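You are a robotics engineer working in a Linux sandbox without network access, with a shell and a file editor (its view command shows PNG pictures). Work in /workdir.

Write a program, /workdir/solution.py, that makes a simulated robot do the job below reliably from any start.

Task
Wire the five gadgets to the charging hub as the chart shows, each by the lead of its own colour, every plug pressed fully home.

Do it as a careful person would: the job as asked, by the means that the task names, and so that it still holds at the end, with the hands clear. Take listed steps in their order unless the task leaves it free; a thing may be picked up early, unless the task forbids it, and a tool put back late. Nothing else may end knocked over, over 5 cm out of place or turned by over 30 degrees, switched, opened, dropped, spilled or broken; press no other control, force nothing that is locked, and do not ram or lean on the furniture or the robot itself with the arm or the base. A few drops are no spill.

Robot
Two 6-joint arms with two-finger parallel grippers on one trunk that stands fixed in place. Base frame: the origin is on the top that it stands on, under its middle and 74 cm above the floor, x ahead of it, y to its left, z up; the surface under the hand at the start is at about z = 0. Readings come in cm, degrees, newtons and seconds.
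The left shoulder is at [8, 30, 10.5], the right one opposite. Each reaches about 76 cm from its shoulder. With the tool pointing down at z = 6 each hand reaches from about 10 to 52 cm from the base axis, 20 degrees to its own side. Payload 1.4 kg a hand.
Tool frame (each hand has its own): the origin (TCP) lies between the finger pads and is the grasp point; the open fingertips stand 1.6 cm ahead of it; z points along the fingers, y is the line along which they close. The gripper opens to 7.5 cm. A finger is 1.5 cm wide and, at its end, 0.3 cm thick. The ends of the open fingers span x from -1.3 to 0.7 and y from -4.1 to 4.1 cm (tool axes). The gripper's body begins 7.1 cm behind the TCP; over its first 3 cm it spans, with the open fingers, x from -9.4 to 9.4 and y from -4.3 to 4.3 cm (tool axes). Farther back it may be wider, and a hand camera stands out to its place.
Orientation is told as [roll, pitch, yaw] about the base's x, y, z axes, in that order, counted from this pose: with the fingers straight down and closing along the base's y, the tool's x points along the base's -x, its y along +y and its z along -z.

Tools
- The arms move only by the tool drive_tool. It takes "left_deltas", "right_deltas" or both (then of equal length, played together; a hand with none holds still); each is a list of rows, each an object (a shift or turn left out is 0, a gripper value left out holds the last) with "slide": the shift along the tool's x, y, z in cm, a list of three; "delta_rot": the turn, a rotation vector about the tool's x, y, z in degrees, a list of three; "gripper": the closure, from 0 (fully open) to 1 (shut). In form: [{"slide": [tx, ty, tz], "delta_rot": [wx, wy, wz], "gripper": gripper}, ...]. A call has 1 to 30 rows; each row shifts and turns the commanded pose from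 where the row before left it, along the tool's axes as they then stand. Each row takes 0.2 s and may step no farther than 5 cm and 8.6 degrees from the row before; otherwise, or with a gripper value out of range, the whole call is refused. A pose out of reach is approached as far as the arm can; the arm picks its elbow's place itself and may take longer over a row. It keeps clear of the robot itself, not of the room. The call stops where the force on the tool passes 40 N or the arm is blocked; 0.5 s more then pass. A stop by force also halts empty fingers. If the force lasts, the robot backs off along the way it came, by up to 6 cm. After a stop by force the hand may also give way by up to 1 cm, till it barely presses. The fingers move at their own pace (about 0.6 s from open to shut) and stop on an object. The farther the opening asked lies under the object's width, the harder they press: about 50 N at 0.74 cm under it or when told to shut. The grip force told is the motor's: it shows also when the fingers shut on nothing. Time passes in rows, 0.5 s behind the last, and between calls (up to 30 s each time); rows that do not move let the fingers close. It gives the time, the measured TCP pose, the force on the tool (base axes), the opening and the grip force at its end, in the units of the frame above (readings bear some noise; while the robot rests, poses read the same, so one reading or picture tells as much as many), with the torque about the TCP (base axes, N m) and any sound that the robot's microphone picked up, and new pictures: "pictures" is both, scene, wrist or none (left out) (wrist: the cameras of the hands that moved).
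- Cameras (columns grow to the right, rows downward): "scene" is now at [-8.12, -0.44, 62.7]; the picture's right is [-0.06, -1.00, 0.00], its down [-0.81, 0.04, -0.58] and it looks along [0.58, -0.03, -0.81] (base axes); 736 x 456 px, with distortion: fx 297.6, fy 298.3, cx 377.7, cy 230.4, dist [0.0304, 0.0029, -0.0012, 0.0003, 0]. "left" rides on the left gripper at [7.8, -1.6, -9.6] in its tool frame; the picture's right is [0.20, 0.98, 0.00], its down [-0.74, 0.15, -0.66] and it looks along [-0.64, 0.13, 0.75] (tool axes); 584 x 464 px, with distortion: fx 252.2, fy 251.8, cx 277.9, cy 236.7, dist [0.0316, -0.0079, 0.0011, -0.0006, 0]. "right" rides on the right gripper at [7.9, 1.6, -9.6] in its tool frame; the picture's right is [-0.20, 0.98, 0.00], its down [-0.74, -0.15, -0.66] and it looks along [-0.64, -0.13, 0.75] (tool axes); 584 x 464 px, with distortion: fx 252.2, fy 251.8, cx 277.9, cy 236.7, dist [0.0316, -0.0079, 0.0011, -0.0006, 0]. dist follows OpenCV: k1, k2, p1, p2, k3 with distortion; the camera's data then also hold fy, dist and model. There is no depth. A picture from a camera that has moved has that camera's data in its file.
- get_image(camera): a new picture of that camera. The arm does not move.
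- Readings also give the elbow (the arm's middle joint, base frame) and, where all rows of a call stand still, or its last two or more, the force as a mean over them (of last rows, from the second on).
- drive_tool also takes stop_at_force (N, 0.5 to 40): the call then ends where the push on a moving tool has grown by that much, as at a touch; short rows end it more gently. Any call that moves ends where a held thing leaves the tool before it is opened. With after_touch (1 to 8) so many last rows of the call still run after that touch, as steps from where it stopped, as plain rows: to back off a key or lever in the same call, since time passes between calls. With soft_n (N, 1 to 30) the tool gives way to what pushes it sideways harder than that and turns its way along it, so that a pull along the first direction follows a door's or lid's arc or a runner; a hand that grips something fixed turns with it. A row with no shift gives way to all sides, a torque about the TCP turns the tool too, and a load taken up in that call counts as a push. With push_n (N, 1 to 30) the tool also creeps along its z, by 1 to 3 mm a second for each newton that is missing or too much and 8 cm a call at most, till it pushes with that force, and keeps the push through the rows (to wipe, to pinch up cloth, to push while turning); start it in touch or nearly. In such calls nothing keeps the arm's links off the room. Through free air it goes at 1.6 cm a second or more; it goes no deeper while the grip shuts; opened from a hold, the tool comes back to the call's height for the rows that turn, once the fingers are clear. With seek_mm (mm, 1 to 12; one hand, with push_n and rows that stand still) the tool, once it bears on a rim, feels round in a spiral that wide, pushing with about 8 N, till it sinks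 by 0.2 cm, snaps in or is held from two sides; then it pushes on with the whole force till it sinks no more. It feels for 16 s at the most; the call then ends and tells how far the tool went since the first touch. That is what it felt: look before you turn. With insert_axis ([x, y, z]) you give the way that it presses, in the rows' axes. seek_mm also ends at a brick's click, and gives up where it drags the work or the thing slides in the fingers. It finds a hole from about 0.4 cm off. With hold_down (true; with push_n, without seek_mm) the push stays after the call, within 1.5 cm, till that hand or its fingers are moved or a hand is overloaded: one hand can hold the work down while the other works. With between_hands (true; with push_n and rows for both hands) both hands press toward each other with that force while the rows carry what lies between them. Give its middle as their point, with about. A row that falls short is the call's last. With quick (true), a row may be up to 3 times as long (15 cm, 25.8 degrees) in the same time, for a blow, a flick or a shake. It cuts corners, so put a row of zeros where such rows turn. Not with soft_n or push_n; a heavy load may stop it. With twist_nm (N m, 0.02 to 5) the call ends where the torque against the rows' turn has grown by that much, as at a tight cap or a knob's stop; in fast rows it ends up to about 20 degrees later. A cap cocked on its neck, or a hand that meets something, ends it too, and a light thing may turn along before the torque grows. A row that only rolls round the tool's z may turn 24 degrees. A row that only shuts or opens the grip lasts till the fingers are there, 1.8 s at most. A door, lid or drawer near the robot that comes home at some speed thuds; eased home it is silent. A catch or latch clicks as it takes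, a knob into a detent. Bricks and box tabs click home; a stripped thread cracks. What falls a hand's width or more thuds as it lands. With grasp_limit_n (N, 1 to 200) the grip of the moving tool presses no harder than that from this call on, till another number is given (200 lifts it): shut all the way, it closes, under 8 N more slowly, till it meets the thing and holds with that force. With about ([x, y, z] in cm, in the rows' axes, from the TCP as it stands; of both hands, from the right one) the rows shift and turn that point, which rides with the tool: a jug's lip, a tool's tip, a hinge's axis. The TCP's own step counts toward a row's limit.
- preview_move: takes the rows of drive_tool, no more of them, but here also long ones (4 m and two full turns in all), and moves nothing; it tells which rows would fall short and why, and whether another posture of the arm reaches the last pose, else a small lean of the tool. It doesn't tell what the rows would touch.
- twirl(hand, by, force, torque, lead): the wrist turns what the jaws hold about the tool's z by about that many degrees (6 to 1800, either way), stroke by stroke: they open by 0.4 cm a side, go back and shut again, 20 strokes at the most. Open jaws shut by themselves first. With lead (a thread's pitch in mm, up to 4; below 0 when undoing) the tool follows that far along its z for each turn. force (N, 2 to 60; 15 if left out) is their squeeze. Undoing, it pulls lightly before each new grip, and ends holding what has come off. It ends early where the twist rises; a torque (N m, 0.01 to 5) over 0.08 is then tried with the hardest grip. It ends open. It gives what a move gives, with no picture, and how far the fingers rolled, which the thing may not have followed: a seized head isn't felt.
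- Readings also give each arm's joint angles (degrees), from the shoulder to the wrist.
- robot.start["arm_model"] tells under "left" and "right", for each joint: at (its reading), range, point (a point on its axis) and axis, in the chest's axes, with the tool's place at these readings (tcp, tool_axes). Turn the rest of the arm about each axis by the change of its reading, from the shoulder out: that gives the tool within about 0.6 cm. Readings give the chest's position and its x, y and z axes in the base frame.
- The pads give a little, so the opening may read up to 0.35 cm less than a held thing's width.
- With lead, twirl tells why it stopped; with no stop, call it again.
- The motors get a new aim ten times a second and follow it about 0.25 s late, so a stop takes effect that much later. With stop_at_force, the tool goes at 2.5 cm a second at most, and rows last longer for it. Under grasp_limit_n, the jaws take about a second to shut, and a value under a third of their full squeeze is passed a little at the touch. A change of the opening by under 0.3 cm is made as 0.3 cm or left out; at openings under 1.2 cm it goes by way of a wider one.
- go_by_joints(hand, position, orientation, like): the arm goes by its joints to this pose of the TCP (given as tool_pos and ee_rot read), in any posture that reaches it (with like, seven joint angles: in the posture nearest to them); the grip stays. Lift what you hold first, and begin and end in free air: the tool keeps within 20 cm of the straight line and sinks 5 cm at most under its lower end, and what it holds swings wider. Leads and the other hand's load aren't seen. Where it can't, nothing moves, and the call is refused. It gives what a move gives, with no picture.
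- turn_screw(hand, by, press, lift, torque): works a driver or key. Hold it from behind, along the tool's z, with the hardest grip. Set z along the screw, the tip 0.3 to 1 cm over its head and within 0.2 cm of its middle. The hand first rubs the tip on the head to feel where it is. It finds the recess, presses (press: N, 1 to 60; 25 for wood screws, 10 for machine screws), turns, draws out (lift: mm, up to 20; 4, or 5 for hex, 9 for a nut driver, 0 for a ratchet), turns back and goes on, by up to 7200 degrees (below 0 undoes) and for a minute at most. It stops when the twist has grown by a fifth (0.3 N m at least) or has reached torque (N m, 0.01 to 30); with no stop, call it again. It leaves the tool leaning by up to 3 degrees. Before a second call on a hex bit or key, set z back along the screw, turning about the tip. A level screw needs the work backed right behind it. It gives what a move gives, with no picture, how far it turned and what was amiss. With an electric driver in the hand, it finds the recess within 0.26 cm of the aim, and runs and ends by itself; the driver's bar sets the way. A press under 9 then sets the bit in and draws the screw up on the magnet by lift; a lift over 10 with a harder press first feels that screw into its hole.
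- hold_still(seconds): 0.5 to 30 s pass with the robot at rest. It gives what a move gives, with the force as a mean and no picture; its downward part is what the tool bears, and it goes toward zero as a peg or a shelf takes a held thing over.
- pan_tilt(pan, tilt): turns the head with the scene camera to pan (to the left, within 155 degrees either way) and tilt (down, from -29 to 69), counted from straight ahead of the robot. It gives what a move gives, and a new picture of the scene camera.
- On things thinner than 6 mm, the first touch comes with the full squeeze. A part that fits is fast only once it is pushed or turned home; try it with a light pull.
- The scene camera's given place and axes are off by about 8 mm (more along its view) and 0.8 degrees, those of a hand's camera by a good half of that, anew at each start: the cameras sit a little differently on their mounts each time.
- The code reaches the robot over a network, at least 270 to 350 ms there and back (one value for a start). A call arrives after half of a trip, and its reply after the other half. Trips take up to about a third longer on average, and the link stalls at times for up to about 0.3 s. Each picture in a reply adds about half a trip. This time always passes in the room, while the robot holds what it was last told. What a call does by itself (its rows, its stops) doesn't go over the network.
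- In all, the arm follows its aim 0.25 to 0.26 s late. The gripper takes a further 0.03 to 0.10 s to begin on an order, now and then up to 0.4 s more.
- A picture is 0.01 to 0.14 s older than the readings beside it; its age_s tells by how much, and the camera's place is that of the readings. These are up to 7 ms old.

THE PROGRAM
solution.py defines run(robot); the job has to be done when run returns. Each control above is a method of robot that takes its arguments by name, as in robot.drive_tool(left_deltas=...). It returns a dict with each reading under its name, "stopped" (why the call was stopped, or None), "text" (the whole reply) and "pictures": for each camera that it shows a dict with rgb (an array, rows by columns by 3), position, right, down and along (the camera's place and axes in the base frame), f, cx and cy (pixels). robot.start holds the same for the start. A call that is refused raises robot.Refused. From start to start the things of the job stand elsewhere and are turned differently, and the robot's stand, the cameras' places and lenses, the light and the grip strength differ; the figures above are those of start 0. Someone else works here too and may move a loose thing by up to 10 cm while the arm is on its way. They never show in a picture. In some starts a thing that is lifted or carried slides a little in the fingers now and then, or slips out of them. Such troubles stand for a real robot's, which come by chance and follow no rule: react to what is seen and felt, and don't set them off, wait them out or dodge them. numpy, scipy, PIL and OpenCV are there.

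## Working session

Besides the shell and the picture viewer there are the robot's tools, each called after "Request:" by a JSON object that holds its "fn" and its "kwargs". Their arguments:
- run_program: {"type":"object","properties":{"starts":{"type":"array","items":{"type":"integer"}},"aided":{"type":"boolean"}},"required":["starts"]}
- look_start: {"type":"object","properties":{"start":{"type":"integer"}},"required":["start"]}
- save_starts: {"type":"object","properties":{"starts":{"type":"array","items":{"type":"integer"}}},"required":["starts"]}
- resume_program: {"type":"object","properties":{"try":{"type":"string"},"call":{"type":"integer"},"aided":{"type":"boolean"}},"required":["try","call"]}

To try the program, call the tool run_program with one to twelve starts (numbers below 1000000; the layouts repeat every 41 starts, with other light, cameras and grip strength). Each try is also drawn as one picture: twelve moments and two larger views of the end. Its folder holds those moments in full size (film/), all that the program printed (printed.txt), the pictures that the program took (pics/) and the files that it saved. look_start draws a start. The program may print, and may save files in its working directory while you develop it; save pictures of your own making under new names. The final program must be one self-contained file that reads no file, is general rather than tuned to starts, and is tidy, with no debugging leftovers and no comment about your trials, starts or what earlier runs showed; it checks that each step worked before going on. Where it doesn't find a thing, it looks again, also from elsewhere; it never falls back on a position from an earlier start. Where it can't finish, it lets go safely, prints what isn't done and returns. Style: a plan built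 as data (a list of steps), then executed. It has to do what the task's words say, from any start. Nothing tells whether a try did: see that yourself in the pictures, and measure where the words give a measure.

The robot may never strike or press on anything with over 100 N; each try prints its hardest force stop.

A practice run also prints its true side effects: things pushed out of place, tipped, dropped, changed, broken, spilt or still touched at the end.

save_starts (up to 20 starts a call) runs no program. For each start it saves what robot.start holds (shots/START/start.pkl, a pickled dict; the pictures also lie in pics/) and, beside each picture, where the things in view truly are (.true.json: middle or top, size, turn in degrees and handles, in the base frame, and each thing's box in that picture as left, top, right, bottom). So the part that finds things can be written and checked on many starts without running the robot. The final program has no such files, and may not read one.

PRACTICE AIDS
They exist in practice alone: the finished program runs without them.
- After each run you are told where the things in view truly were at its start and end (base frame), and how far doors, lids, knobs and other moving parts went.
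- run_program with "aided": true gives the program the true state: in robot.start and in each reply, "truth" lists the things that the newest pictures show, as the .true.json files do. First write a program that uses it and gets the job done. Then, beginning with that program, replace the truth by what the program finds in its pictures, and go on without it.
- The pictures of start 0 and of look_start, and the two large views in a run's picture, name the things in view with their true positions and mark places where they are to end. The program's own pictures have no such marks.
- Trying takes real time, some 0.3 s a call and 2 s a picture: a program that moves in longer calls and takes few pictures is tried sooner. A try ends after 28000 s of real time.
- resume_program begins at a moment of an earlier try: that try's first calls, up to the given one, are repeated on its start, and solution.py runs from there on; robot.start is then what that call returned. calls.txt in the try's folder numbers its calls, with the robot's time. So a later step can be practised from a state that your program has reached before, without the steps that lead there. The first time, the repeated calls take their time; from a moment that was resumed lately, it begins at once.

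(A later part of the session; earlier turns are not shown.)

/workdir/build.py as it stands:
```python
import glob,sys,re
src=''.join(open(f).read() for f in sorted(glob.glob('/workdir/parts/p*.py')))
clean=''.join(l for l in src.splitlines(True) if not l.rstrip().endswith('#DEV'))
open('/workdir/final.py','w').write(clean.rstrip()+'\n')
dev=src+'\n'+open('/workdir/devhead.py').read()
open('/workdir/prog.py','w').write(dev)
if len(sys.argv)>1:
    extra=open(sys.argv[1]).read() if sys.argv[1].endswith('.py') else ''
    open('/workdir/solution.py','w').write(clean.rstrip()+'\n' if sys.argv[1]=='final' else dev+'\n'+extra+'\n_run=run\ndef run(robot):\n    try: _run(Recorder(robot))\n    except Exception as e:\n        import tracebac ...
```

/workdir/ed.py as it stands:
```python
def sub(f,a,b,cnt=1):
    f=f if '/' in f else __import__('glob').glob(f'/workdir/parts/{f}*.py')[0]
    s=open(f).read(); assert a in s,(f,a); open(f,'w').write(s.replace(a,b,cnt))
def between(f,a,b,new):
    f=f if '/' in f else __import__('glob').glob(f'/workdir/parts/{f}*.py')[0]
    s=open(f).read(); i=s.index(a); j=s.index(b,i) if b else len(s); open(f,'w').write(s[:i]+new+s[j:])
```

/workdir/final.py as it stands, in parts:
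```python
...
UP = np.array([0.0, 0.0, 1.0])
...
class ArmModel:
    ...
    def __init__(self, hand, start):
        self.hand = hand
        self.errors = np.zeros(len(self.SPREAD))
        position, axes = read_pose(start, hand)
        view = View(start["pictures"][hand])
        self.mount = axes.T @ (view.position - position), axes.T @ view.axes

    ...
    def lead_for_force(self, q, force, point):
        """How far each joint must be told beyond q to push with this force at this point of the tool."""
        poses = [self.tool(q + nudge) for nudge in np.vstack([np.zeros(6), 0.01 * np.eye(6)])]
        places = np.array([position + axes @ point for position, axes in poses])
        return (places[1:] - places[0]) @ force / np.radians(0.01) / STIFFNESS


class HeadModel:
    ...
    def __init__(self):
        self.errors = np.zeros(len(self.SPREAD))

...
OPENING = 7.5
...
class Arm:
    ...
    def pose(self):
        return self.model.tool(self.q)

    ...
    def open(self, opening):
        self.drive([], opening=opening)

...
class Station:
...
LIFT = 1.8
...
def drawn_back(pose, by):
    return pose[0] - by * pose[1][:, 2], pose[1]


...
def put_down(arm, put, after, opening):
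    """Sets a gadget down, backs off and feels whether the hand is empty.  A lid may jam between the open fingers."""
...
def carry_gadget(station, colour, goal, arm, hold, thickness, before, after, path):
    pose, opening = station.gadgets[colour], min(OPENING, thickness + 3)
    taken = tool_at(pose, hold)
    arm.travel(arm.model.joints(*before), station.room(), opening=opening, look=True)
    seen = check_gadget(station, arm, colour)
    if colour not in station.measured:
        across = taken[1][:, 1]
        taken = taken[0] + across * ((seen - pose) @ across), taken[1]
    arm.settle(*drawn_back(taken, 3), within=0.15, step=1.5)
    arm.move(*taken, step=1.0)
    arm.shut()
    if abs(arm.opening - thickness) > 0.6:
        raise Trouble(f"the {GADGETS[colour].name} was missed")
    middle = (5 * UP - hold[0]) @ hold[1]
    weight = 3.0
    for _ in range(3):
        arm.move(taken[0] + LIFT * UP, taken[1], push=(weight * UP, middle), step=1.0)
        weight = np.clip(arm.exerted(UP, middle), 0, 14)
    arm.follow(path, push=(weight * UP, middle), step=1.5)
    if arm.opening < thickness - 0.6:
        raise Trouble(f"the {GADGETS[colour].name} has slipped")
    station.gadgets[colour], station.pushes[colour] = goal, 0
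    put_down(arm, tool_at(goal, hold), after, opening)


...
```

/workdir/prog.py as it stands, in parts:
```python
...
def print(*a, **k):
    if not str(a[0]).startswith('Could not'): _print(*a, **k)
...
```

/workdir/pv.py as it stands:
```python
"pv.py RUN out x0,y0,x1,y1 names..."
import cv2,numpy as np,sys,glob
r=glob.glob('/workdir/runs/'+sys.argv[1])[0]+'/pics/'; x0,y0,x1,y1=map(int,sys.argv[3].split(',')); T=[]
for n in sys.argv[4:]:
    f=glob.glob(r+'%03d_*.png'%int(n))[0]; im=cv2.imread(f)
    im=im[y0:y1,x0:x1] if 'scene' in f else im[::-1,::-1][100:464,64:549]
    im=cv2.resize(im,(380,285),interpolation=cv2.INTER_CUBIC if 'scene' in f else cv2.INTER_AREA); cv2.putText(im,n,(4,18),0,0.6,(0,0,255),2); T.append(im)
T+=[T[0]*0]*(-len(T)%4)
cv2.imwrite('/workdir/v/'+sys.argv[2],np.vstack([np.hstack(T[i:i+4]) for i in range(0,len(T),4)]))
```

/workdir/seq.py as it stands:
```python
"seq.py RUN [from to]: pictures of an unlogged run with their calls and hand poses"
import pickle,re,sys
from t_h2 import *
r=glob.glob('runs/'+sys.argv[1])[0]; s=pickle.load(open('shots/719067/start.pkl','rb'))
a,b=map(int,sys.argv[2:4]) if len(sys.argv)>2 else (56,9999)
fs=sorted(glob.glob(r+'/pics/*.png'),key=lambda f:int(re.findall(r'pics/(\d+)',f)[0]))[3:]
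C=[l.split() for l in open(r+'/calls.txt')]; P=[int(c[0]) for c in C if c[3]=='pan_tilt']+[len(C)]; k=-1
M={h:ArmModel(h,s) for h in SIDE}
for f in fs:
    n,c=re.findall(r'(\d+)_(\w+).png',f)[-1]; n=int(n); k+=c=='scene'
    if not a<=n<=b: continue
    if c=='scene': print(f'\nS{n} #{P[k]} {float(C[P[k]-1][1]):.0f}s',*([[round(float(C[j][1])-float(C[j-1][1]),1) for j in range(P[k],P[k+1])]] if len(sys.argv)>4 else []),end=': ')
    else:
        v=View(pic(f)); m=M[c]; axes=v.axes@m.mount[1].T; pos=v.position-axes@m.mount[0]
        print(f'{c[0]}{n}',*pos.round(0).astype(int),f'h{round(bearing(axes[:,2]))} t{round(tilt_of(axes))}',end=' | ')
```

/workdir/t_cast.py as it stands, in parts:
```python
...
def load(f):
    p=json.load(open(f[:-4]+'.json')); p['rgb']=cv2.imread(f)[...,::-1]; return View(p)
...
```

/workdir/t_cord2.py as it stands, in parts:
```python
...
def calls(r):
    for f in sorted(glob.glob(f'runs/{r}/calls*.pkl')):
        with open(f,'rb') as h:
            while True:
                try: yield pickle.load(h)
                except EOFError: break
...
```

View /workdir/v/a.png

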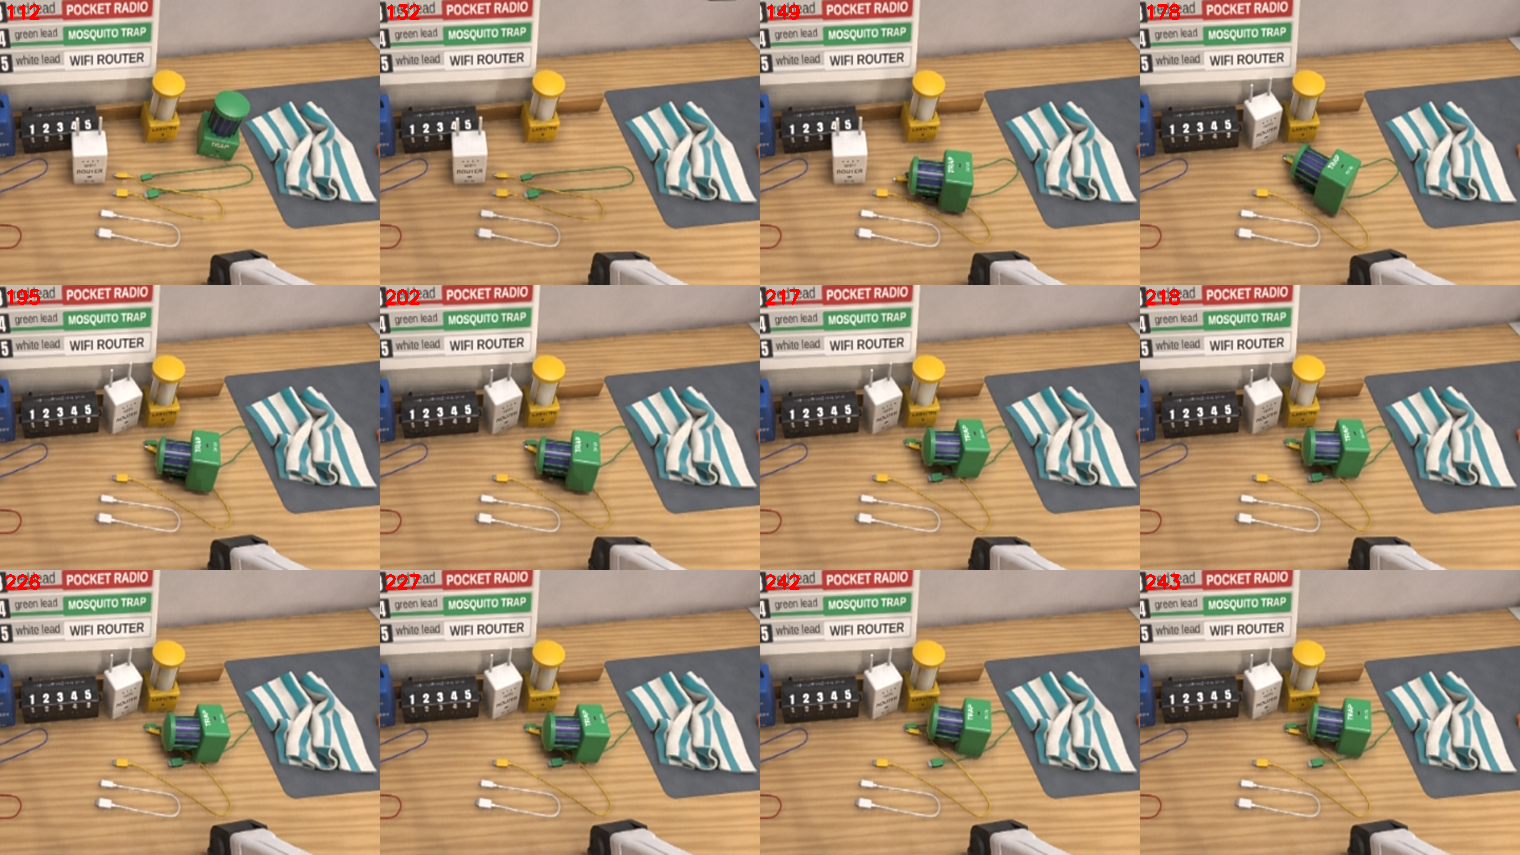

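```bash
cd /workdir && python3 pv.py 068_start683447 a.png 0,0,584,464 114 134; sed -n 1,90p parts/p7_gadgets.py; sed -n 95,160p parts/p5_motion.py; sed -n 180,299p parts/p5_motion.py; grep -n "def let_go" -A14 parts/p6_station.py; sed -n 86,108p runs/068_start683447/calls.txt; grep -n "def resumed" -B2 -A32 *.py | grep -v "^prog\|^solution" | head -70
```

```text
# ---------------------------------------------------------------- standing the gadgets against the rail

# From the hub outward on either side: each gadget, and how far from the hub's middle it may stand.
ROWS = {1: (("blue", 20.0), ("red", 30.5)), -1: (("white", 21.0), ("yellow", 30.5), ("green", 40.5))}
# How each may be taken: the thickness between the fingers, the height of the TCP, the hand's headings and its tilts.
FROM_ABOVE = (90, -90), (0, 15, 30, 42)
FROM_ROUND = (0, 15, -15, 30, -30, 45, -45, 60, -60, 75, -75, 90, -90), (65,)
HOLDS = {"red": [(6.0, 6.4, *FROM_ABOVE)],
         "white": [(6.5, 8.9, *FROM_ABOVE)],
         "blue": [(5.5, 12.9, (0,), (65, 50)), (0.7, 13.3, *FROM_ABOVE)],  # its handle, by the ends or by the sides
         "yellow": [(6.2, 7.4, *FROM_ROUND)],
         "green": [(6.6, 7.4, *FROM_ROUND)]}
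FARTHEST_SOCKET = 73.4  # to the side
LIFT = 1.8
PUSH_TILT = 45
FINGER_FRONT = np.array([-1.3, 0, 1.6])
FINGER_HEEL = np.array([0.7, 0, 1.6])


def face_middle(body, pose):
    return placed(np.array([-body.depth / 2, 0, 0]), pose)


def squared_y(body, pose):
    """Where a gadget comes to stand when a push on its face has turned it square."""
    return 0.7 * face_middle(body, pose)[1] + 0.3 * pose[1]


def slots(station):
    """A place at the rail for each gadget: within reach of its lead and of an arm, and as near as can be to where it stands."""
    places = {}
    for side, row in ROWS.items():
        edge = HUB.width / 2 + HUB_TAB
        too_far = max(side * station.hub[1] + row[-1][1] - FARTHEST_SOCKET, 0)
        for colour, farthest in row:
            body = GADGETS[colour]
            out = side * (squared_y(body, station.gadgets[colour]) - station.hub[1])
            out = max(min(out, farthest - too_far), edge + 0.7 + body.width / 2)
            places[colour] = np.array([rail_x(station.hub) - body.depth / 2, station.hub[1] + side * out, 0])
            edge = out + body.width / 2
    return places


def stands_at(station, colour, slot, leeway=1.0):
    """Whether a gadget stands in its slot.  Once it has been pushed there, that counts for more than the head's measure."""
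    leeway += 0.6 * min(station.pushes[colour], 2)
    return (abs(station.gadgets[colour] - slot) < leeway * np.array([0.5, 0.8, 2.5])).all()


def outline_points(body, pose, heights=(0, 5.8)):
    corners = body_hull(body, pose)[[0, 2, 6, 4]]
    return np.vstack([np.linspace(a, b, 5, endpoint=False) + z * UP
                      for a, b in zip(corners, np.roll(corners, -1, 0)) for z in heights])


def room_for(station, colour, pose):
    """The gap that a gadget would have to the other gadgets and the hub at this pose."""
    points = outline_points(GADGETS[colour], pose)
    hub = (*station.hub, HUB.depth / 2, HUB.width / 2 + HUB_TAB + 0.2, HUB.height)
    return Room.gaps(np.c_[points, np.zeros(len(points))], (hub, *station.room(without=[colour]).boxes[2:])).min()


def tool_at(pose, hold, rise=0.0):
    """The tool's pose for a hold, which is given in the frame of a thing at this pose."""
    return placed(hold[0], pose) + rise * UP, rz(pose[2]) @ hold[1]


def drawn_back(pose, by):
    return pose[0] - by * pose[1][:, 2], pose[1]


def gadget_holds(colour):
    for thickness, height, headings, tilts in HOLDS[colour]:
        for tilt, heading in itertools.product(tilts, headings):
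            yield (height * UP - (0.008 if colour == "blue" else 0.015) * tilt * along(heading), aim(heading, tilt)), thickness


def way_out(arm, pose, room, opening):
    """The nearest pose, back from a grip and maybe with the wrist eased, at which the open hand is clear of the room."""
    for by, ease in itertools.product((5, 7, 9, 11), (0, 10, 20)):
        place, axes = drawn_back(pose, by)
        clear = place, turn(-ease * along(bearing(place - arm_base(arm.hand)) + 90)) @ axes
        if arm.reaches([clear], room, 0.8, opening):
            return clear
    return None


def plan_carry(station, colour, goal):
        return self.station.reply[self.hand + "_gripper_force"] > 1.5
  #DEV
    @property  #DEV
    def force(self):  #DEV
        return np.array(self.station.reply[self.hand + "_wrist_force"])  #DEV

    @property
    def middle_lead(self):
        return (self.lead[1] + self.lead[-1]) / 2

    def solids(self, q, opening):
        """Convex solids that cover the arm in a picture."""
        corners, axes = self.model.links(q)
        tcp = corners[-1] + axes @ TCP_FROM_WRIST
        hand = [(FINGER[:, :3] + [0, opening / 2, 0]) * [1, side, 1] for side in (1, -1)] + [block(-9.4, 0.9, 9.4, -10, -5.6)]
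        return [tcp + part @ axes.T for part in hand] + [
            np.vstack([a + radius * BALL, b + radius * BALL])
            for a, b, radius in zip([corners[0] * [1, 1, 0], *corners], [*corners, tcp - 13 * axes[:, 2]], (5.5, 5.3, 6, 5, 5, 4))]

    def row(self, start, goal):
        """The row that leads from one joint command to another, and its size in cm."""
        (position, axes), (new_position, new_axes) = forward(self.hand, start), forward(self.hand, goal)
        slide, twist = axes.T @ (new_position - position), turn_vector(axes.T @ new_axes)
        return {"slide": slide.tolist(), "delta_rot": twist.tolist()}, max(np.linalg.norm(slide), np.linalg.norm(twist) / 1.72)

    def rows_through(self, commands, step):
        """Rows of at most this step (or, for 0, one a command) through these joint commands, and the command after each."""
        fine = [self.told]
        for command in commands:
            single = not step and self.row(fine[-1], command)[1] < 4.95
            fine += [command] if single else joint_line(fine[-1], command, 0.3 * min(step, 3) or 2.5)
        rows, last = [], fine[0]
        for q, ahead in zip(fine[1:], [*fine[2:], None]):
            if ahead is None or self.row(last, ahead)[1] > step:
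                rows.append((self.row(last, q)[0], q))
                last = q
        return rows

    def drive(self, commands, step=4.5, opening=None, still=0, look=False, **options):
        """Plays joint commands."""
        rows = self.rows_through(commands, step)
        rows += [({}, rows[-1][1] if rows else self.told)] * max(still + look, not rows)
        if opening is not None:
            rows[0] = {**rows[0][0], "gripper": float(np.clip(1 - opening / OPENING, 0, 1))}, rows[0][1]
        while rows:
            batch, rows = rows[:30], rows[30:]
            reply = self.station.call("drive_tool", **{self.hand + "_deltas": [row for row, _ in batch]},
                                      pictures="wrist" if look and not rows else "none", **options)
            self.told = batch[-1][1]
            note(self.hand[0], len(batch), np.round(self.pose[0], 2), np.round(self.told - self.q, 1), self.force, self.opening)  #DEV
            if reply["stopped"] or "as far as the arm can" in reply["text"]:
                for arm in self.station.arms:
                    arm.told = arm.q
                self.shyness += 0.8 * ("meet the robot's body" in reply["text"] and self.shyness < 2)
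                raise Trouble(f"the {self.hand} arm stopped: {reply['stopped'] or 'it fell short'}")
            self.trail[:0] = [command for _, command in batch[::-1]]

    def shut(self, opening=0.0):
        """Closes the fingers.  The readings afterwards tell what they hold, even if the touch was lost for a moment."""
        with contextlib.suppress(Trouble):
            self.drive([], opening=opening)
        self.rest_height = self.pose[0][2]

    def open(self, opening):
        self.drive([], opening=opening)

        self.drive(commands, **options)
        if not push:
            surprise = np.clip(path[-1] - self.q, -0.6, 0.6)
            for sign in (1, -1):
                self.lead[sign] = np.clip(self.lead[sign] + surprise * np.where(way == sign, 0.7, 0.3), -2.5, 2.5)

    def exerted(self, direction, point):
        """The force along a direction that the joints' lag behind their command stands for."""
        unit = self.model.lead_for_force(self.q, direction, point)
        return (self.told - self.q - self.middle_lead) @ unit / (unit @ unit)

    def straight(self, goal, start=None, step=1.0):
        """The joint path of a straight move to a pose, or None if it leaves the arm's reach."""
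        start = start or self.pose
        twist = turn_vector(start[1].T @ goal[1])
        count = int(max(np.linalg.norm(goal[0] - start[0]), np.linalg.norm(twist) / 3) / step) + 1
        path = [self.model.joints(start[0] + (goal[0] - start[0]) * k / count, start[1] @ turn(twist * k / count))
                for k in range(1, count + 1)]
        path = [q for k, q in enumerate(path, 1) if q is not None or 2 < k or k == count]  # it may begin at a joint's limit
        return None if any(q is None for q in path) else path

    def move(self, position, axes=None, **options):
        path = self.straight((position, self.pose[1] if axes is None else axes))
        if path is None:
            raise Trouble(f"the {self.hand} arm cannot reach that far")
        self.follow(path, **options)

    def settle(self, position, axes, within=0.08, **options):
        """Moves to a pose and corrects what the friction leaves."""
        for _ in range(3):
            self.move(position, axes, **options)
            if np.linalg.norm(self.pose[0] - position) < within:
                break

    def is_clear(self, path, room, margin, opening=None):
        opening = self.opening if opening is None else opening
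        return path is not None and all(room.clearance(self, q, opening) > margin for q in path[::-1])

    def route(self, start, goal, room, opening):
        """A joint path that keeps clear of the room: direct, by way of raised poses, or by a detour."""
        at_ends = min(room.clearance(self, q, opening) - 0.2 for q in (start, goal))

        def raised(q):
            position, axes = self.model.tool(q)
            lifts = [self.model.joints(position + rise * UP, axes) for rise in (14, 8, 4)]
            return [[]] + [[lift] for lift in lifts if lift is not None][:1] + [[np.r_[q[0], READY[1:]]]]

        detours = np.random.default_rng(0).uniform([-70, -35, 60, 30, -30, -60], [70, 20, 120, 80, 30, 60], (60, 1, 6))
        ways = [[start, *stops, goal] for stops in (*(a + b for a in raised(start) for b in raised(goal)), *detours)]
        for margin, stops in itertools.product((1.5, 0.4), ways):
            path = [q for a, b in zip(stops, stops[1:]) for q in joint_line(a, b)]
            if self.is_clear(path, room, min(margin, at_ends), opening):
                return path
        raise Trouble(f"the {self.hand} arm has no free way")

    def level_route(self, start, goal, room, opening, rises):
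        """A path of straight moves that keeps what the hand holds level and low, or None."""
        ends = [self.model.joints(*pose) for pose in (start, goal)]
        if any(q is None for q in ends):
            return None
        margin = min(0.6, *(room.clearance(self, q, opening) - 0.15 for q in ends))
        asides = [np.array([x, y, 0.0]) for x, y in ((0, 0), (-4, 0), (-9, 0), (-15, 0), (7, 0), (0, 7), (0, -7))]
        ways = [[start, (start[0] + a + rise * UP, start[1]), (goal[0] + b + rise * UP, goal[1]), goal]
                for rise in rises for a in asides for b in asides[:4]]
        for stops in sorted(ways, key=lambda way: sum(np.linalg.norm(b[0] - a[0]) for a, b in zip(way, way[1:]))):
            legs = [self.straight(b, a) for a, b in zip(stops, stops[1:])]
            if all(self.is_clear(leg, room, margin, opening) for leg in legs):
                return sum(legs, [])
        return None

    def reaches(self, poses, room, margin, opening):
        joints = [self.model.joints(*pose) for pose in poses]
        return all(q is not None for q in joints) and self.is_clear(joints, room, margin, opening)

    def travel(self, goal, room, opening=None, **options):
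        """Goes to these joint readings through free air."""
        if goal is None:
            raise Trouble(f"the {self.hand} arm cannot reach that far")
        self.station.other(self).park(room)
        if self.parked:
            self.parked = False
            self.drive([READY])
        self.follow(self.route(self.q, goal, room, max(self.opening, opening or 0)), opening=opening, **options)

    def let_go(self, room):
        position, axes = self.pose
        if self.squeezes:
            with contextlib.suppress(Trouble):
                self.move(position * [1, 1, 0] + self.rest_height * UP, axes, step=1.0)
        self.open(min(self.opening + 1.6, OPENING))
        position, axes = self.pose
        margin = min(0, room.clearance(self, self.q, self.opening)) - 0.1
        up, back = [7 * UP], [backed_off(self.pose, 7)[0] - position, -9 * axes[:, 2]]
        for shift in (back + up if tilt_of(axes) > 48 else up + back) + [2 * UP - 6 * along(0)]:
            path = self.straight((position + shift, axes))
            if self.is_clear(path, room, margin):
                with contextlib.suppress(Trouble):
                    return self.follow(path, step=2.0)

    def fold(self):
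        """Goes from near READY to PARKED.  The move by joints leaves the command exactly known again."""
        position, axes = forward(self.hand, READY)
        orientation = Rotation.from_matrix(axes @ DOWN).as_euler("xyz", degrees=True)
        self.station.call("go_by_joints", hand=self.hand, position=position.tolist(), orientation=orientation.tolist())
        self.told = READY
        self.drive([PARKED])
        self.parked, self.trail = True, []

    def way_home(self, room):
        """A joint path to READY.  Out of a tight corner it first leads back the way the arm came."""
        back = [self.q, *self.trail]
        for count in range(0, len(back), 10):
            with contextlib.suppress(Trouble):
                return back[1:count] + self.route(back[count], READY, room, self.opening)
        raise Trouble(f"the {self.hand} arm has no free way home")

    def park(self, room):
        if not self.parked:
            self.drive(self.way_home(room))
            self.fold()
167:    def let_go(self):
168-        """Sets down whatever a hand holds and lifts the hand clear."""
169-        for arm in self.arms:
170-            if not arm.parked and self.hub is not None:
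171-                with contextlib.suppress(Trouble):
172-                    arm.let_go(self.room(floor=-5))
173-
174-    def socket(self, colour, end):
175-        """The body that takes this end of a lead, its pose, and the socket's place."""
176-        if end == "hub":
177-            body, pose, offset = HUB, self.hub, PORT_OFFSETS[self.ports[colour]]
178-        else:
179-            body, pose, offset = GADGETS[colour], self.gadgets[colour], 0
180-        return body, pose, placed(np.array([-body.depth / 2, offset, SOCKET_HEIGHT]), pose)
86 214.4 s drive_tool
87 215.4 s go_by_joints
88 218.4 s drive_tool
89 219.7 s pan_tilt
90 228.8 s drive_tool
91 234.1 s drive_tool
92 236.0 s drive_tool
93 237.0 s drive_tool
94 238.1 s drive_tool
95 239.7 s drive_tool
96 241.4 s drive_tool
97 243.3 s drive_tool
98 244.5 s drive_tool
99 245.5 s drive_tool
100 248.2 s drive_tool
101 250.8 s drive_tool
102 252.5 s drive_tool
103 254.1 s drive_tool
104 256.6 s drive_tool
105 257.6 s go_by_joints
106 260.5 s drive_tool
107 261.8 s pan_tilt
108 270.4 s drive_tool
devhead.py-42-    if isinstance(st.robot, Recorder): st.robot.n = int(re.findall(r'state(\d+)', path)[0])
devhead.py-43-    return st
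devhead.py:44:def resumed(robot, path):
devhead.py-45-    st = Station.__new__(Station); s0 = robot.start
devhead.py-46-    first = _pickle.load(open('/workdir/runs/011_start54/calls.pkl', 'rb'))[2]
devhead.py-47-    class R: start = dict(s0, pictures=first['pictures'])
devhead.py-48-    Station.__init__(st, R); st.robot = robot; st.reply = s0
devhead.py-49-    return restore(st, path)
--
```

View /workdir/v/a.png

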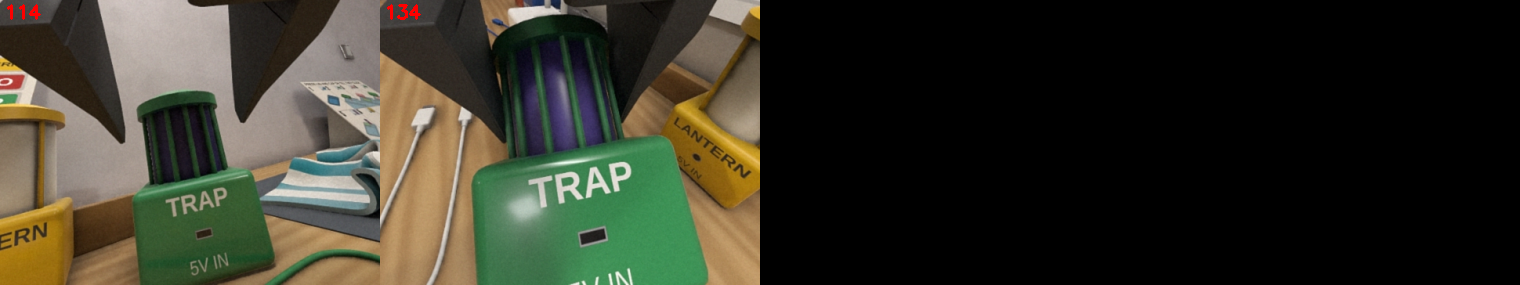

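```bash
cd /workdir && python3 - <<'E'
from ed import *
sub('p7',"    if arm.opening < thickness - 0.6:\n","    if arm.opening < 0.75 * thickness - 0.4:  # one that has only shifted in the fingers still has to be set down\n")
E
cat > x.py <<'E'
def run(robot):
    st = Station.__new__(Station); s0 = robot.start
    first = _pickle.load(open('/workdir/runs/011_start54/calls.pkl', 'rb'))[2]
    class R: start = dict(s0, pictures=first['pictures'])
    Station.__init__(st, R); st.robot = robot; st.reply = s0
    arm=[a for a in st.arms if a.hand=='right'][0]
    arm.parked=False; arm.told=arm.q+arm.middle_lead+arm.model.lead_for_force(arm.q,3*UP,np.zeros(3))
    print('opening',arm.opening,'squeezes',arm.squeezes,'limit',0.75*6.6-0.4,arm.pose[0])
    put=arm.pose[0]-LIFT*UP,arm.pose[1]
    robot.get_image(camera='right')
    try: put_down(arm,put,drawn_back(put,7),OPENING); print('empty',arm.opening,arm.squeezes)
    except Trouble as e: print('trouble',e)
    robot.get_image(camera='right')
E
python3 build.py x.py; diff -r parts parts_068
```

```text
diff -r parts/p7_gadgets.py parts_068/p7_gadgets.py
167c167
<     if arm.opening < 0.75 * thickness - 0.4:  # one that has only shifted in the fingers still has to be set down
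---
>     if arm.opening < thickness - 0.6:
```

Request:
{"fn": "resume_program", "kwargs": {"try": "068_start683447", "call": 100}}

```text
start 683447: the program ran to its end; ended at 259 s after 8 calls; force stops 0; side effects: none; picture: runs/069_start683447/film.png
truly, at the start (base frame, cm): red lead middle [24.3, 20.4, 0.2]; red wide plug middle [23.9, 33.9, 0.5], turned -8.0 degrees; red small plug middle [28.3, 33.4, 0.6], turned -8.0 degrees; blue lead middle [37.9, 10.2, 0.2]; blue wide plug middle [32.5, 18.7, 0.5], turned 20.0 degrees; blue small plug middle [36.7, 20.1, 0.5], turned 20.0 degrees; white lead middle [21.1, -19.0, 0.2]; white wide plug middle [21.5, -8.9, 0.5], turned -15.0 degrees; white small plug middle [25.7, -10.2, 0.5], turned -15.0 degrees; yellow lead middle [27.4, -27.4, 0.3]; yellow wide plug middle [30.2, -14.3, 0.5], turned -10.0 degrees; yellow small plug middle [34.6, -15.0, 0.6], turned -10.0 degrees; green lead middle [32.0, -36.4, 0.2]; green wide plug middle [29.3, -21.8, 0.5], turned 7.0 degrees; green small plug middle [33.7, -21.4, 0.5], turned 7.0 degrees; pocket radio middle [44.7, 29.7, 4.3], turned -82.0 degrees
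truly, at the end (base frame, cm): red lead middle [24.3, 20.4, 0.2]; red wide plug middle [23.9, 33.9, 0.5], turned -8.0 degrees; red small plug middle [28.3, 33.4, 0.6], turned -8.0 degrees; blue lead middle [37.9, 10.2, 0.2]; blue wide plug middle [32.5, 18.7, 0.5], turned 20.0 degrees; blue small plug middle [36.7, 20.1, 0.5], turned 20.0 degrees; white lead middle [21.1, -19.0, 0.2]; white wide plug middle [21.5, -8.9, 0.5], turned -15.0 degrees; white small plug middle [25.7, -10.2, 0.5], turned -15.0 degrees; yellow lead middle [27.4, -27.4, 0.3]; yellow wide plug middle [30.2, -14.3, 0.5], turned -10.0 degrees; yellow small plug middle [34.6, -15.0, 0.6], turned -10.0 degrees; green lead middle [32.0, -36.4, 0.2]; green wide plug middle [29.3, -21.8, 0.5], turned 7.0 degrees; green small plug middle [33.7, -21.4, 0.5], turned 7.0 degrees; mosquito trap middle [46.2, -40.6, 6.8], turned -89.0 degrees
opening 5.79 squeezes True limit 4.549999999999999 [ 46.34842505 -40.5421097   10.27715121]
empty 6.5 False
```

```bash
cd /workdir && python3 build.py final && python3 t_unused.py; diff solution.py final_068.py; d=$(ls -d runs/069_start*); tail -40 $d/log.txt | cut -c1-140; python3 pv.py $(basename $d) a.png 0,0,584,464 $(ls $d/pics | grep right.png | sed 's/_.*//' | sort -n | tail -2)
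```

```text
unused def run
unused attrs set()
longest 145
1543c1543
<     if arm.opening < 0.75 * thickness - 0.4:  # one that has only shifted in the fingers still has to be set down
---
>     if arm.opening < thickness - 0.6:
#1 t=None get_image right
#2 t=251.4 
r 10 [ 46.67 -40.56   9.95] [ 0.4  1.9  1.2 -0.2  1.2 -0.7] [-9.3  2.7  8.8] 5.79
#3 t=252.7 
r 1 [ 46.66 -40.64   8.88] [ 0.4  0.3  1.2 -0.1  1.2  0.4] [-3.2  0.3  2.4] 7.5
#4 t=253.7 
r 1 [ 46.69 -40.54   8.76] [ 0.6  0.8  1.2 -0.1  1.6  0.6] [-4.3  1.   3.9] 7.5
#5 t=255.7 
r 6 [ 43.06 -40.76   8.38] [ 0.2 -1.6  1.   1.5  0.5  0.5] [ 3.4  0.3 -0.3] 7.49
#6 t=257.2 
r 3 [ 39.86 -40.23  10.72] [-0.3 -1.6  0.8  0.6 -0.3  0.6] [0.4 0.5 0.2] 7.49
#7 t=258.4 
r 1 [ 39.76 -40.2   10.6 ] [-0.1 -1.6  0.8  0.2  0.1  0.6] [-0.2  1.1 -1.1] 6.5
#8 t=None get_image right
```

View /workdir/v/a.png

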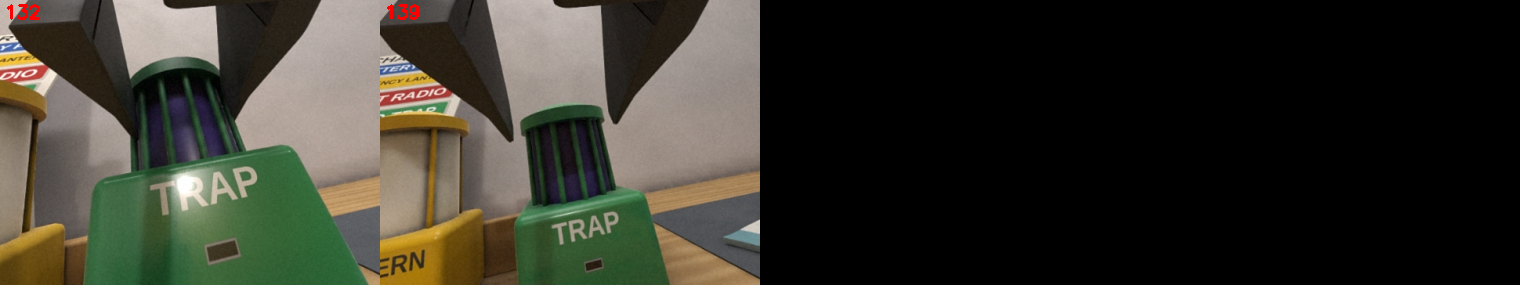

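```bash
cd /workdir && cmp final.py solution.py && cp final.py final_070.py; python3 -c "
import random,glob,re
used={int(re.search(r'start(\d+)',p).group(1)) for p in glob.glob('runs/*_start*')}
out=[]
while len(out)<2:
    n=random.randrange(1000,1000000)
    if n not in used: out.append(n)
print(out,[n%41 for n in out])"; cat parts/p0_head.py parts/p9_run.py
```

```text
[848979, 351860] [33, 39]
"""Wires five gadgets to a charging hub as the wall chart shows.

The head camera finds the chart, the hub, the gadgets and the plugs.  Both arms are calibrated
against what their own cameras see.  The gadgets are stood against the rail behind them, which
takes the push, and every plug is then picked up, lined up with its socket by the hand's camera
and pressed until it snaps home.  Lengths are in cm, angles in degrees, forces in newtons.
"""
import contextlib
import functools
import itertools
import re
from dataclasses import dataclass, replace

import cv2
import numpy as np
from PIL import Image, ImageDraw, ImageFont
from scipy.optimize import minimize
from scipy.spatial.transform import Rotation


class Trouble(Exception):
    """A step did not work; it may be tried again after a new look."""



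# ---------------------------------------------------------------- the plan

@dataclass(frozen=True)
class Step:
    title: str
    action: object
    arguments: tuple = ()


PREPARATION = [Step("fold the arms out of the way", Station.fold_arms),
               Step("find the hub", Station.find_hub),
               Step("read the chart", Station.read_chart),
               Step("calibrate the arms", Station.calibrate),
               Step("find the gadgets and the leads", survey_plugs)]
TIDYING = [Step("draw the leads off the gadgets", free_leads),
           Step("plug in the leads that arch over a gadget", connect_arched),
           Step("stand the gadgets against the rail", stand_unplugged)]
CLOSING = [Step("check that every plug is home", check_plugs),
           Step("take the hands clear", survey_plugs)]
ROUNDS = 3
TRIES = 4


def wiring_plan(station):
    """The plugging steps that are still to do: first for a lead that is begun, then for those nearest to the sockets.

    The gadget's plug lies on the sockets' side of its hairpin.  Taking it first opens the hairpin; the other would flip it over.
    """
    def rank(colour):
        return not is_begun(station, colour), -max((pose[0] for pose in station.loose[colour].values()), default=0)

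    return [Step(f"plug the {colour} lead into {target}", connect, (colour, end)) for colour in sorted(GADGETS, key=rank)
            for end, target in (("gadget", f"the {GADGETS[colour].name}"), ("hub", f"port {station.ports[colour]}"))
            if (colour, end) not in station.plugged]


def works(station, step):
    """Runs a step.  After trouble the hands let go and it is tried again."""
    for _ in range(TRIES):
        try:
            note("STEP", step.title)  #DEV
            step.action(station, *step.arguments)
            return True
        except Trouble as trouble:
            print(f"Could not {step.title}: {trouble}.")
            note("TROUBLE", trouble)  #DEV
            station.let_go()
    return False


def wire(station):
    """Runs the wiring plan, which is put in order anew after every step, and again for what is left.  Gives what stays undone."""
    for _ in range(ROUNDS):
        put_off = []
        for step in TIDYING:
            works(station, step)
        while plan := [step for step in wiring_plan(station) if step not in put_off]:
            if works(station, plan[0]):
                put_off = [step for step in put_off if step.arguments[0] != plan[0].arguments[0]]
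            else:
                put_off.append(plan[0])
        undone = [step for step in CLOSING if not works(station, step)] + wiring_plan(station)
        if not undone:
            break
    return undone


def run(robot):
    station = Station(robot)
    if all(works(station, step) for step in PREPARATION):
        undone = [step.title for step in wire(station)]
    else:
        undone = ["wire the gadgets"]
    print("Not done: " + "; ".join(undone) if undone else "All five gadgets are wired to the hub.")
```

Request:
{"fn": "run_program", "kwargs": {"starts": [848979,351860]}}

```text
start 848979: the program ran to its end; ended at 1256 s after 474 calls; force stops 0; side effects: none; picture: runs/070_start848979/film.png
truly, at the start (base frame, cm): red lead middle [19.3, 24.8, 0.2]; blue lead middle [34.2, 30.5, 0.2]; blue wide plug middle [31.0, 40.1, 0.5], turned 6.0 degrees; blue small plug middle [35.4, 40.4, 0.5], turned 6.0 degrees; white lead middle [31.1, 9.9, 0.2]; white wide plug middle [26.5, 18.6, 0.5], turned 21.0 degrees; white small plug middle [30.7, 20.0, 0.5], turned 21.0 degrees; yellow lead middle [9.6, -7.4, 0.2]; yellow wide plug middle [12.1, 6.5, 0.5], turned -19.0 degrees; yellow small plug middle [16.3, 5.0, 0.6], turned -19.0 degrees; green lead middle [34.8, -18.7, 0.2]; green wide plug middle [33.9, -4.7, 0.5], turned 14.0 degrees; green small plug middle [38.2, -3.8, 0.5], turned 14.0 degrees; battery pack middle [43.2, 29.2, 6.9], turned -100.0 degrees; mosquito trap middle [40.7, -25.2, 6.8], turned -103.0 degrees; pocket radio middle [46.0, 41.8, 4.3], turned -105.0 degrees
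truly, at the end (base frame, cm): red lead middle [35.3, 27.7, 2.1]; red wide plug middle [42.0, 14.5, 2.8], turned -91.0 degrees; red small plug middle [44.2, 41.4, 2.8], turned -89.0 degrees; blue lead middle [33.2, 25.7, 1.3]; blue wide plug middle [42.0, 21.7, 2.8], turned -90.0 degrees; blue small plug middle [41.5, 30.5, 2.8], turned -89.0 degrees; white lead middle [33.2, 2.5, 1.6]; white wide plug middle [42.0, 7.3, 2.9], turned -90.0 degrees; white small plug middle [43.5, -2.0, 2.8], turned -88.0 degrees; yellow lead middle [30.6, 2.8, 1.4]; yellow wide plug middle [42.0, 18.1, 2.9], turned -90.0 degrees; yellow small plug middle [42.0, -12.4, 2.8], turned -90.0 degrees; green lead middle [30.4, -6.2, 1.0]; green wide plug middle [42.0, 10.9, 2.8], turned -89.0 degrees; green small plug middle [41.2, -24.8, 2.8], turned -92.0 degrees
Could not stand the gadgets against the rail: the left arm stopped: stopped in row 15 (left hand): the held thing left the tool; the commanded pose is now the measured one.
Could not plug the white lead into port 5: a cord lies over or against the white plug.
All five gadgets are wired to the hub.

start 351860: the program crashed; ended at 461 s after 170 calls; force stops 0; side effects: none; picture: runs/070_start351860/film.png
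truly, at the start (base frame, cm): red lead middle [23.1, 16.7, 0.2]; red wide plug middle [21.4, 29.8, 0.5], turned 5.0 degrees; red small plug middle [25.8, 30.2, 0.6], turned 5.0 degrees; blue lead middle [34.5, 20.5, 0.2]; blue wide plug middle [31.5, 30.1, 0.5], turned 5.0 degrees; blue small plug middle [35.9, 30.3, 0.5], turned 5.0 degrees; white lead middle [28.5, -4.6, 0.2]; white wide plug middle [26.6, 5.3, 0.5], turned -2.0 degrees; white small plug middle [31.0, 5.1, 0.5], turned -2.0 degrees; yellow lead middle [32.9, -35.9, 0.2]; yellow wide plug middle [32.0, -21.9, 0.5], turned -5.0 degrees; yellow small plug middle [36.4, -22.3, 0.6], turned -5.0 degrees; green lead middle [32.3, -27.1, 0.3]; green wide plug middle [27.8, -14.5, 0.5], turned 37.0 degrees; green small plug middle [31.4, -11.9, 0.5], turned 37.0 degrees; pocket radio middle [42.7, 28.1, 4.3], turned -77.0 degrees
truly, at the end (base frame, cm): red lead middle [23.1, 16.7, 0.2]; red wide plug middle [21.4, 29.8, 0.5], turned 5.0 degrees; red small plug middle [25.8, 30.2, 0.6], turned 5.0 degrees; blue lead middle [27.3, 9.2, 1.2]; blue wide plug middle [11.2, 5.2, 0.5], turned 103.0 degrees; blue small plug middle [41.5, 16.3, 2.7], turned -89.0 degrees; white lead middle [28.5, -4.6, 0.2]; white wide plug middle [26.6, 5.3, 0.5], turned -2.0 degrees; white small plug middle [31.0, 5.1, 0.5], turned -2.0 degrees; yellow lead middle [31.0, -13.0, 1.2]; yellow wide plug middle [42.0, 3.1, 2.9], turned -90.0 degrees; yellow small plug middle [41.9, -29.1, 2.8], turned -91.0 degrees; green lead middle [32.6, -27.2, 0.2]; battery pack middle [47.2, 16.3, 6.9], turned -90.0 degrees; pocket radio middle [48.5, 28.1, 4.3], turned -90.0 degrees; charging chart middle [64.3, -5.9, 18.7], turned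 -91.0 degrees
Traceback (most recent call last):
  File "solution.py", line 2724, in run
    undone = [step.title for step in wire(station)]
                                     ~~~~^^^^^^^^^
  File "solution.py", line 2711, in wire
    if works(station, plan[0]):
       ~~~~~^^^^^^^^^^^^^^^^^^
  File "solution.py", line 2696, in works
    step.action(station, *step.arguments)
    ~~~~~~~~~~~^^^^^^^^^^^^^^^^^^^^^^^^^^
  File "solution.py", line 2616, in connect
    return insert(station, arms[0], colour, end)
  File "solution.py", line 2555, in insert
    fitting.release()
    ~~~~~~~~~~~~~~~^^
  File "solution.py", line 2535, in release
    self.arm.follow(self.arm.straight(lifted) + self.arm.straight((position + 7 * UP - 4 * along(self.heading), axes), lifted),
                    ~~~~~~~~~~~~~~~~~~~~~~~~~~^~~~~~~~~~~~~~~~~~~~~~~~~~~~~~~~~~~~~~~~~~~~~~~~~~~~~~~~~~~~~~~~~~~~~~~~~~~~~~~~
TypeError: unsupported operand type(s) for +: 'NoneType' and 'NoneType'
```

```bash
cd /workdir; timeout 60 python3 seq.py 070_start351860 170 260 t | cut -c1-700; grep -n "straight(\|model.joints(" parts/*.py | cut -c1-210; grep -n "def joints" -B2 -A22 parts/p1_kin.py; grep -n "LIMIT\|RANGE" parts/p1_kin.py; grep -n "def arms_for_socket" -A22 parts/p8a_leads.py; python3 pv.py 070_start351860 a.png 0,0,584,464 $(ls runs/070_start351860/pics | grep png | sed 's/_.*//' | sort -n | tail -4); tail -8 runs/070_start351860/calls.txt
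```

```text
S184 #153 413s [7.1, 3.4, 1.9, 1.1, 1.7, 1.0, 1.3, 6.1, 2.8, 3.2, 1.5, 2.0, 1.3, 6.1, 3.5, 1.7, 1.7]: r186 21 -1 8 h85 t42 | r192 34 16 10 h1 t41 | r194 32 13 5 h-2 t23 | r195 38 16 4 h2 t41 | r198 40 16 5 h0 t41 | 
parts/p5_motion.py:191:    def straight(self, goal, start=None, step=1.0):
parts/p5_motion.py:196:        path = [self.model.joints(start[0] + (goal[0] - start[0]) * k / count, start[1] @ turn(twist * k / count))
parts/p5_motion.py:202:        path = self.straight((position, self.pose[1] if axes is None else axes))
parts/p5_motion.py:224:            lifts = [self.model.joints(position + rise * UP, axes) for rise in (14, 8, 4)]
parts/p5_motion.py:237:        ends = [self.model.joints(*pose) for pose in (start, goal)]
parts/p5_motion.py:245:            legs = [self.straight(b, a) for a, b in zip(stops, stops[1:])]
parts/p5_motion.py:251:        joints = [self.model.joints(*pose) for pose in poses]
parts/p5_motion.py:274:            path = self.straight((position + shift, axes))
parts/p6_station.py:142:                goals = [arm.model.joints(place + (height + rise) * UP, aim(toward + swing + heading, tilt))
parts/p7_gadgets.py:149:    arm.travel(arm.model.joints(*before), station.room(), opening=opening, look=True)
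parts/p7_gadgets.py:198:    arm.travel(arm.model.joints(*pushing_pose(*start - [1, 0], 5)), station.room(), opening=min(body.width - 2.8, 6.5), look=True)
parts/p7_gadgets.py:206:    arm.follow(arm.straight(pushing_pose(x - 4, y, 1)) + [arm.model.joints(*pushing_pose(x - 5, y, 4))])
parts/p8a_leads.py:326:    arm.travel(arm.model.joints(*tool_at(pose, hold, HOVER)), station.room(), opening=shape.width + 1.5, look=True)
parts/p8a_leads.py:339:        backward = arm.straight(tool_at(seen - 3.5 * along(seen[2]), hold, 0.6))
parts/p8a_leads.py:362:    arm.travel(arm.model.joints(*tool_at(spot, hold, HOVER)), station.room(), opening=CORD_OPENING, look=True)
parts/p8a_leads.py:401:    arm.follow((arm.straight(lifted) or []) + path, step=2.5, look=True)
parts/p8a_leads.py:490:            joints = (arm.model.joints(spot + lean @ (position - spot), lean @ axes) for lean in leans)
parts/p8a_leads.py:649:            path = arm.straight(tool_at(spot + shift, hold, 1.2), tool_at(spot, hold, 1.2))
parts/p8b_plugs.py:52:        q = self.arm.model.joints(*self.tool(depth, offset - self.bias))
parts/p8b_plugs.py:198:        self.arm.follow(self.arm.straight(lifted) + self.arm.straight((position + 7 * UP - 4 * along(self.heading), axes), lifted),
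parts/p8b_plugs.py:224:    arm.travel(arm.model.joints(*fitting.lookout), station.room(), opening=fitting.shape.width + 1.2, look=True)
148-        return position + axes @ offset, axes @ camera_axes
149-
150:    def joints(self, position, axes):
151-        """The readings at which the tool truly has this pose, or None if it is out of reach."""
152-        shift, tilt = self.base()
153-        q = inverse(self.hand, tilt.T @ (position - shift), tilt.T @ axes)
154-        if q is None:
155-            return None
156-        q = q - self.errors[:6]
157-        return q if (q > JOINT_LOW).all() and (q < JOINT_HIGH).all() else None
158-
159-    def lead_for_force(self, q, force, point):
160-        """How far each joint must be told beyond q to push with this force at this point of the tool."""
161-        poses = [self.tool(q + nudge) for nudge in np.vstack([np.zeros(6), 0.01 * np.eye(6)])]
162-        places = np.array([position + axes @ point for position, axes in poses])
163-        return (places[1:] - places[0]) @ force / np.radians(0.01) / STIFFNESS
164-
165-
166-class HeadModel:
167-    """Corrects the given place of the head camera for how it sits on its mount."""
168-
169-    SPREAD = np.array([0.7] * 3 + [0.6, 0.6, 1.0])
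170-
171-    def __init__(self):
172-        self.errors = np.zeros(len(self.SPREAD))
246:def arms_for_socket(station, colour, end):
247-    _, pose, socket = station.socket(colour, end)
248-    held = held_as_planned(plug_shape(colour, end))
249-    poses = [facing(socket, pose[2], held, gap, 0, rise) for gap, rise in ((0.5, 0), (STAND_OFF, 0), (STAND_OFF, LOOK_RISE))]
250-    return [arm for arm in sorted(station.arms, key=lambda arm: distance(arm_base(arm.hand), socket))
251-            if arm.reaches(poses + [viewpoint(arm, socket, pose[2], held)], station.room(), -0.3, 2.0)]
252-
253-
254-def is_entangled(view, shares, colour, shape, pose):
255-    """Whether another cord passes over a plug or close beside it, so that the fingers would take both."""
256-    top = covered(view, [placed(block(-shape.length, 0, shape.width - 0.5, 0.5, shape.height), pose)])
257-    between_fingers = plane_grid(placed(np.array([-BY_HANDLE, 0, 0.25]), pose), along(pose[2] + 90), along(pose[2]),
258-                                 np.arange(-shape.width / 2 - 0.8, shape.width / 2 + 0.85, 0.1), np.linspace(-1.0, 0.4, 8))
259-    others = [(shares[name], HIGHLIGHTS.get(name, 0.35)) for name in unlike(colour)]
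260-    return any((share[top] > level).sum() > 0.07 * top.sum() or (view.sample(between_fingers, share) > level).sum() > 3
261-               for share, level in others)
262-
263-
264-def look_closely(station, arm, colour, shape, pose):
265-    """Checks with the hand's camera that a plug still lies there, and gives its pose more exactly."""
266-    view, hidden = arm.look()
267-    middle = placed(np.array([-BY_HANDLE, 0, 0]), pose)
268-    shares = colour_shares(view, middle, 14)
163 442.8 s drive_tool
164 444.3 s drive_tool
165 446.3 s drive_tool
166 447.6 s drive_tool
167 453.7 s drive_tool
168 457.2 s drive_tool
169 458.9 s drive_tool
170 460.6 s drive_tool
```

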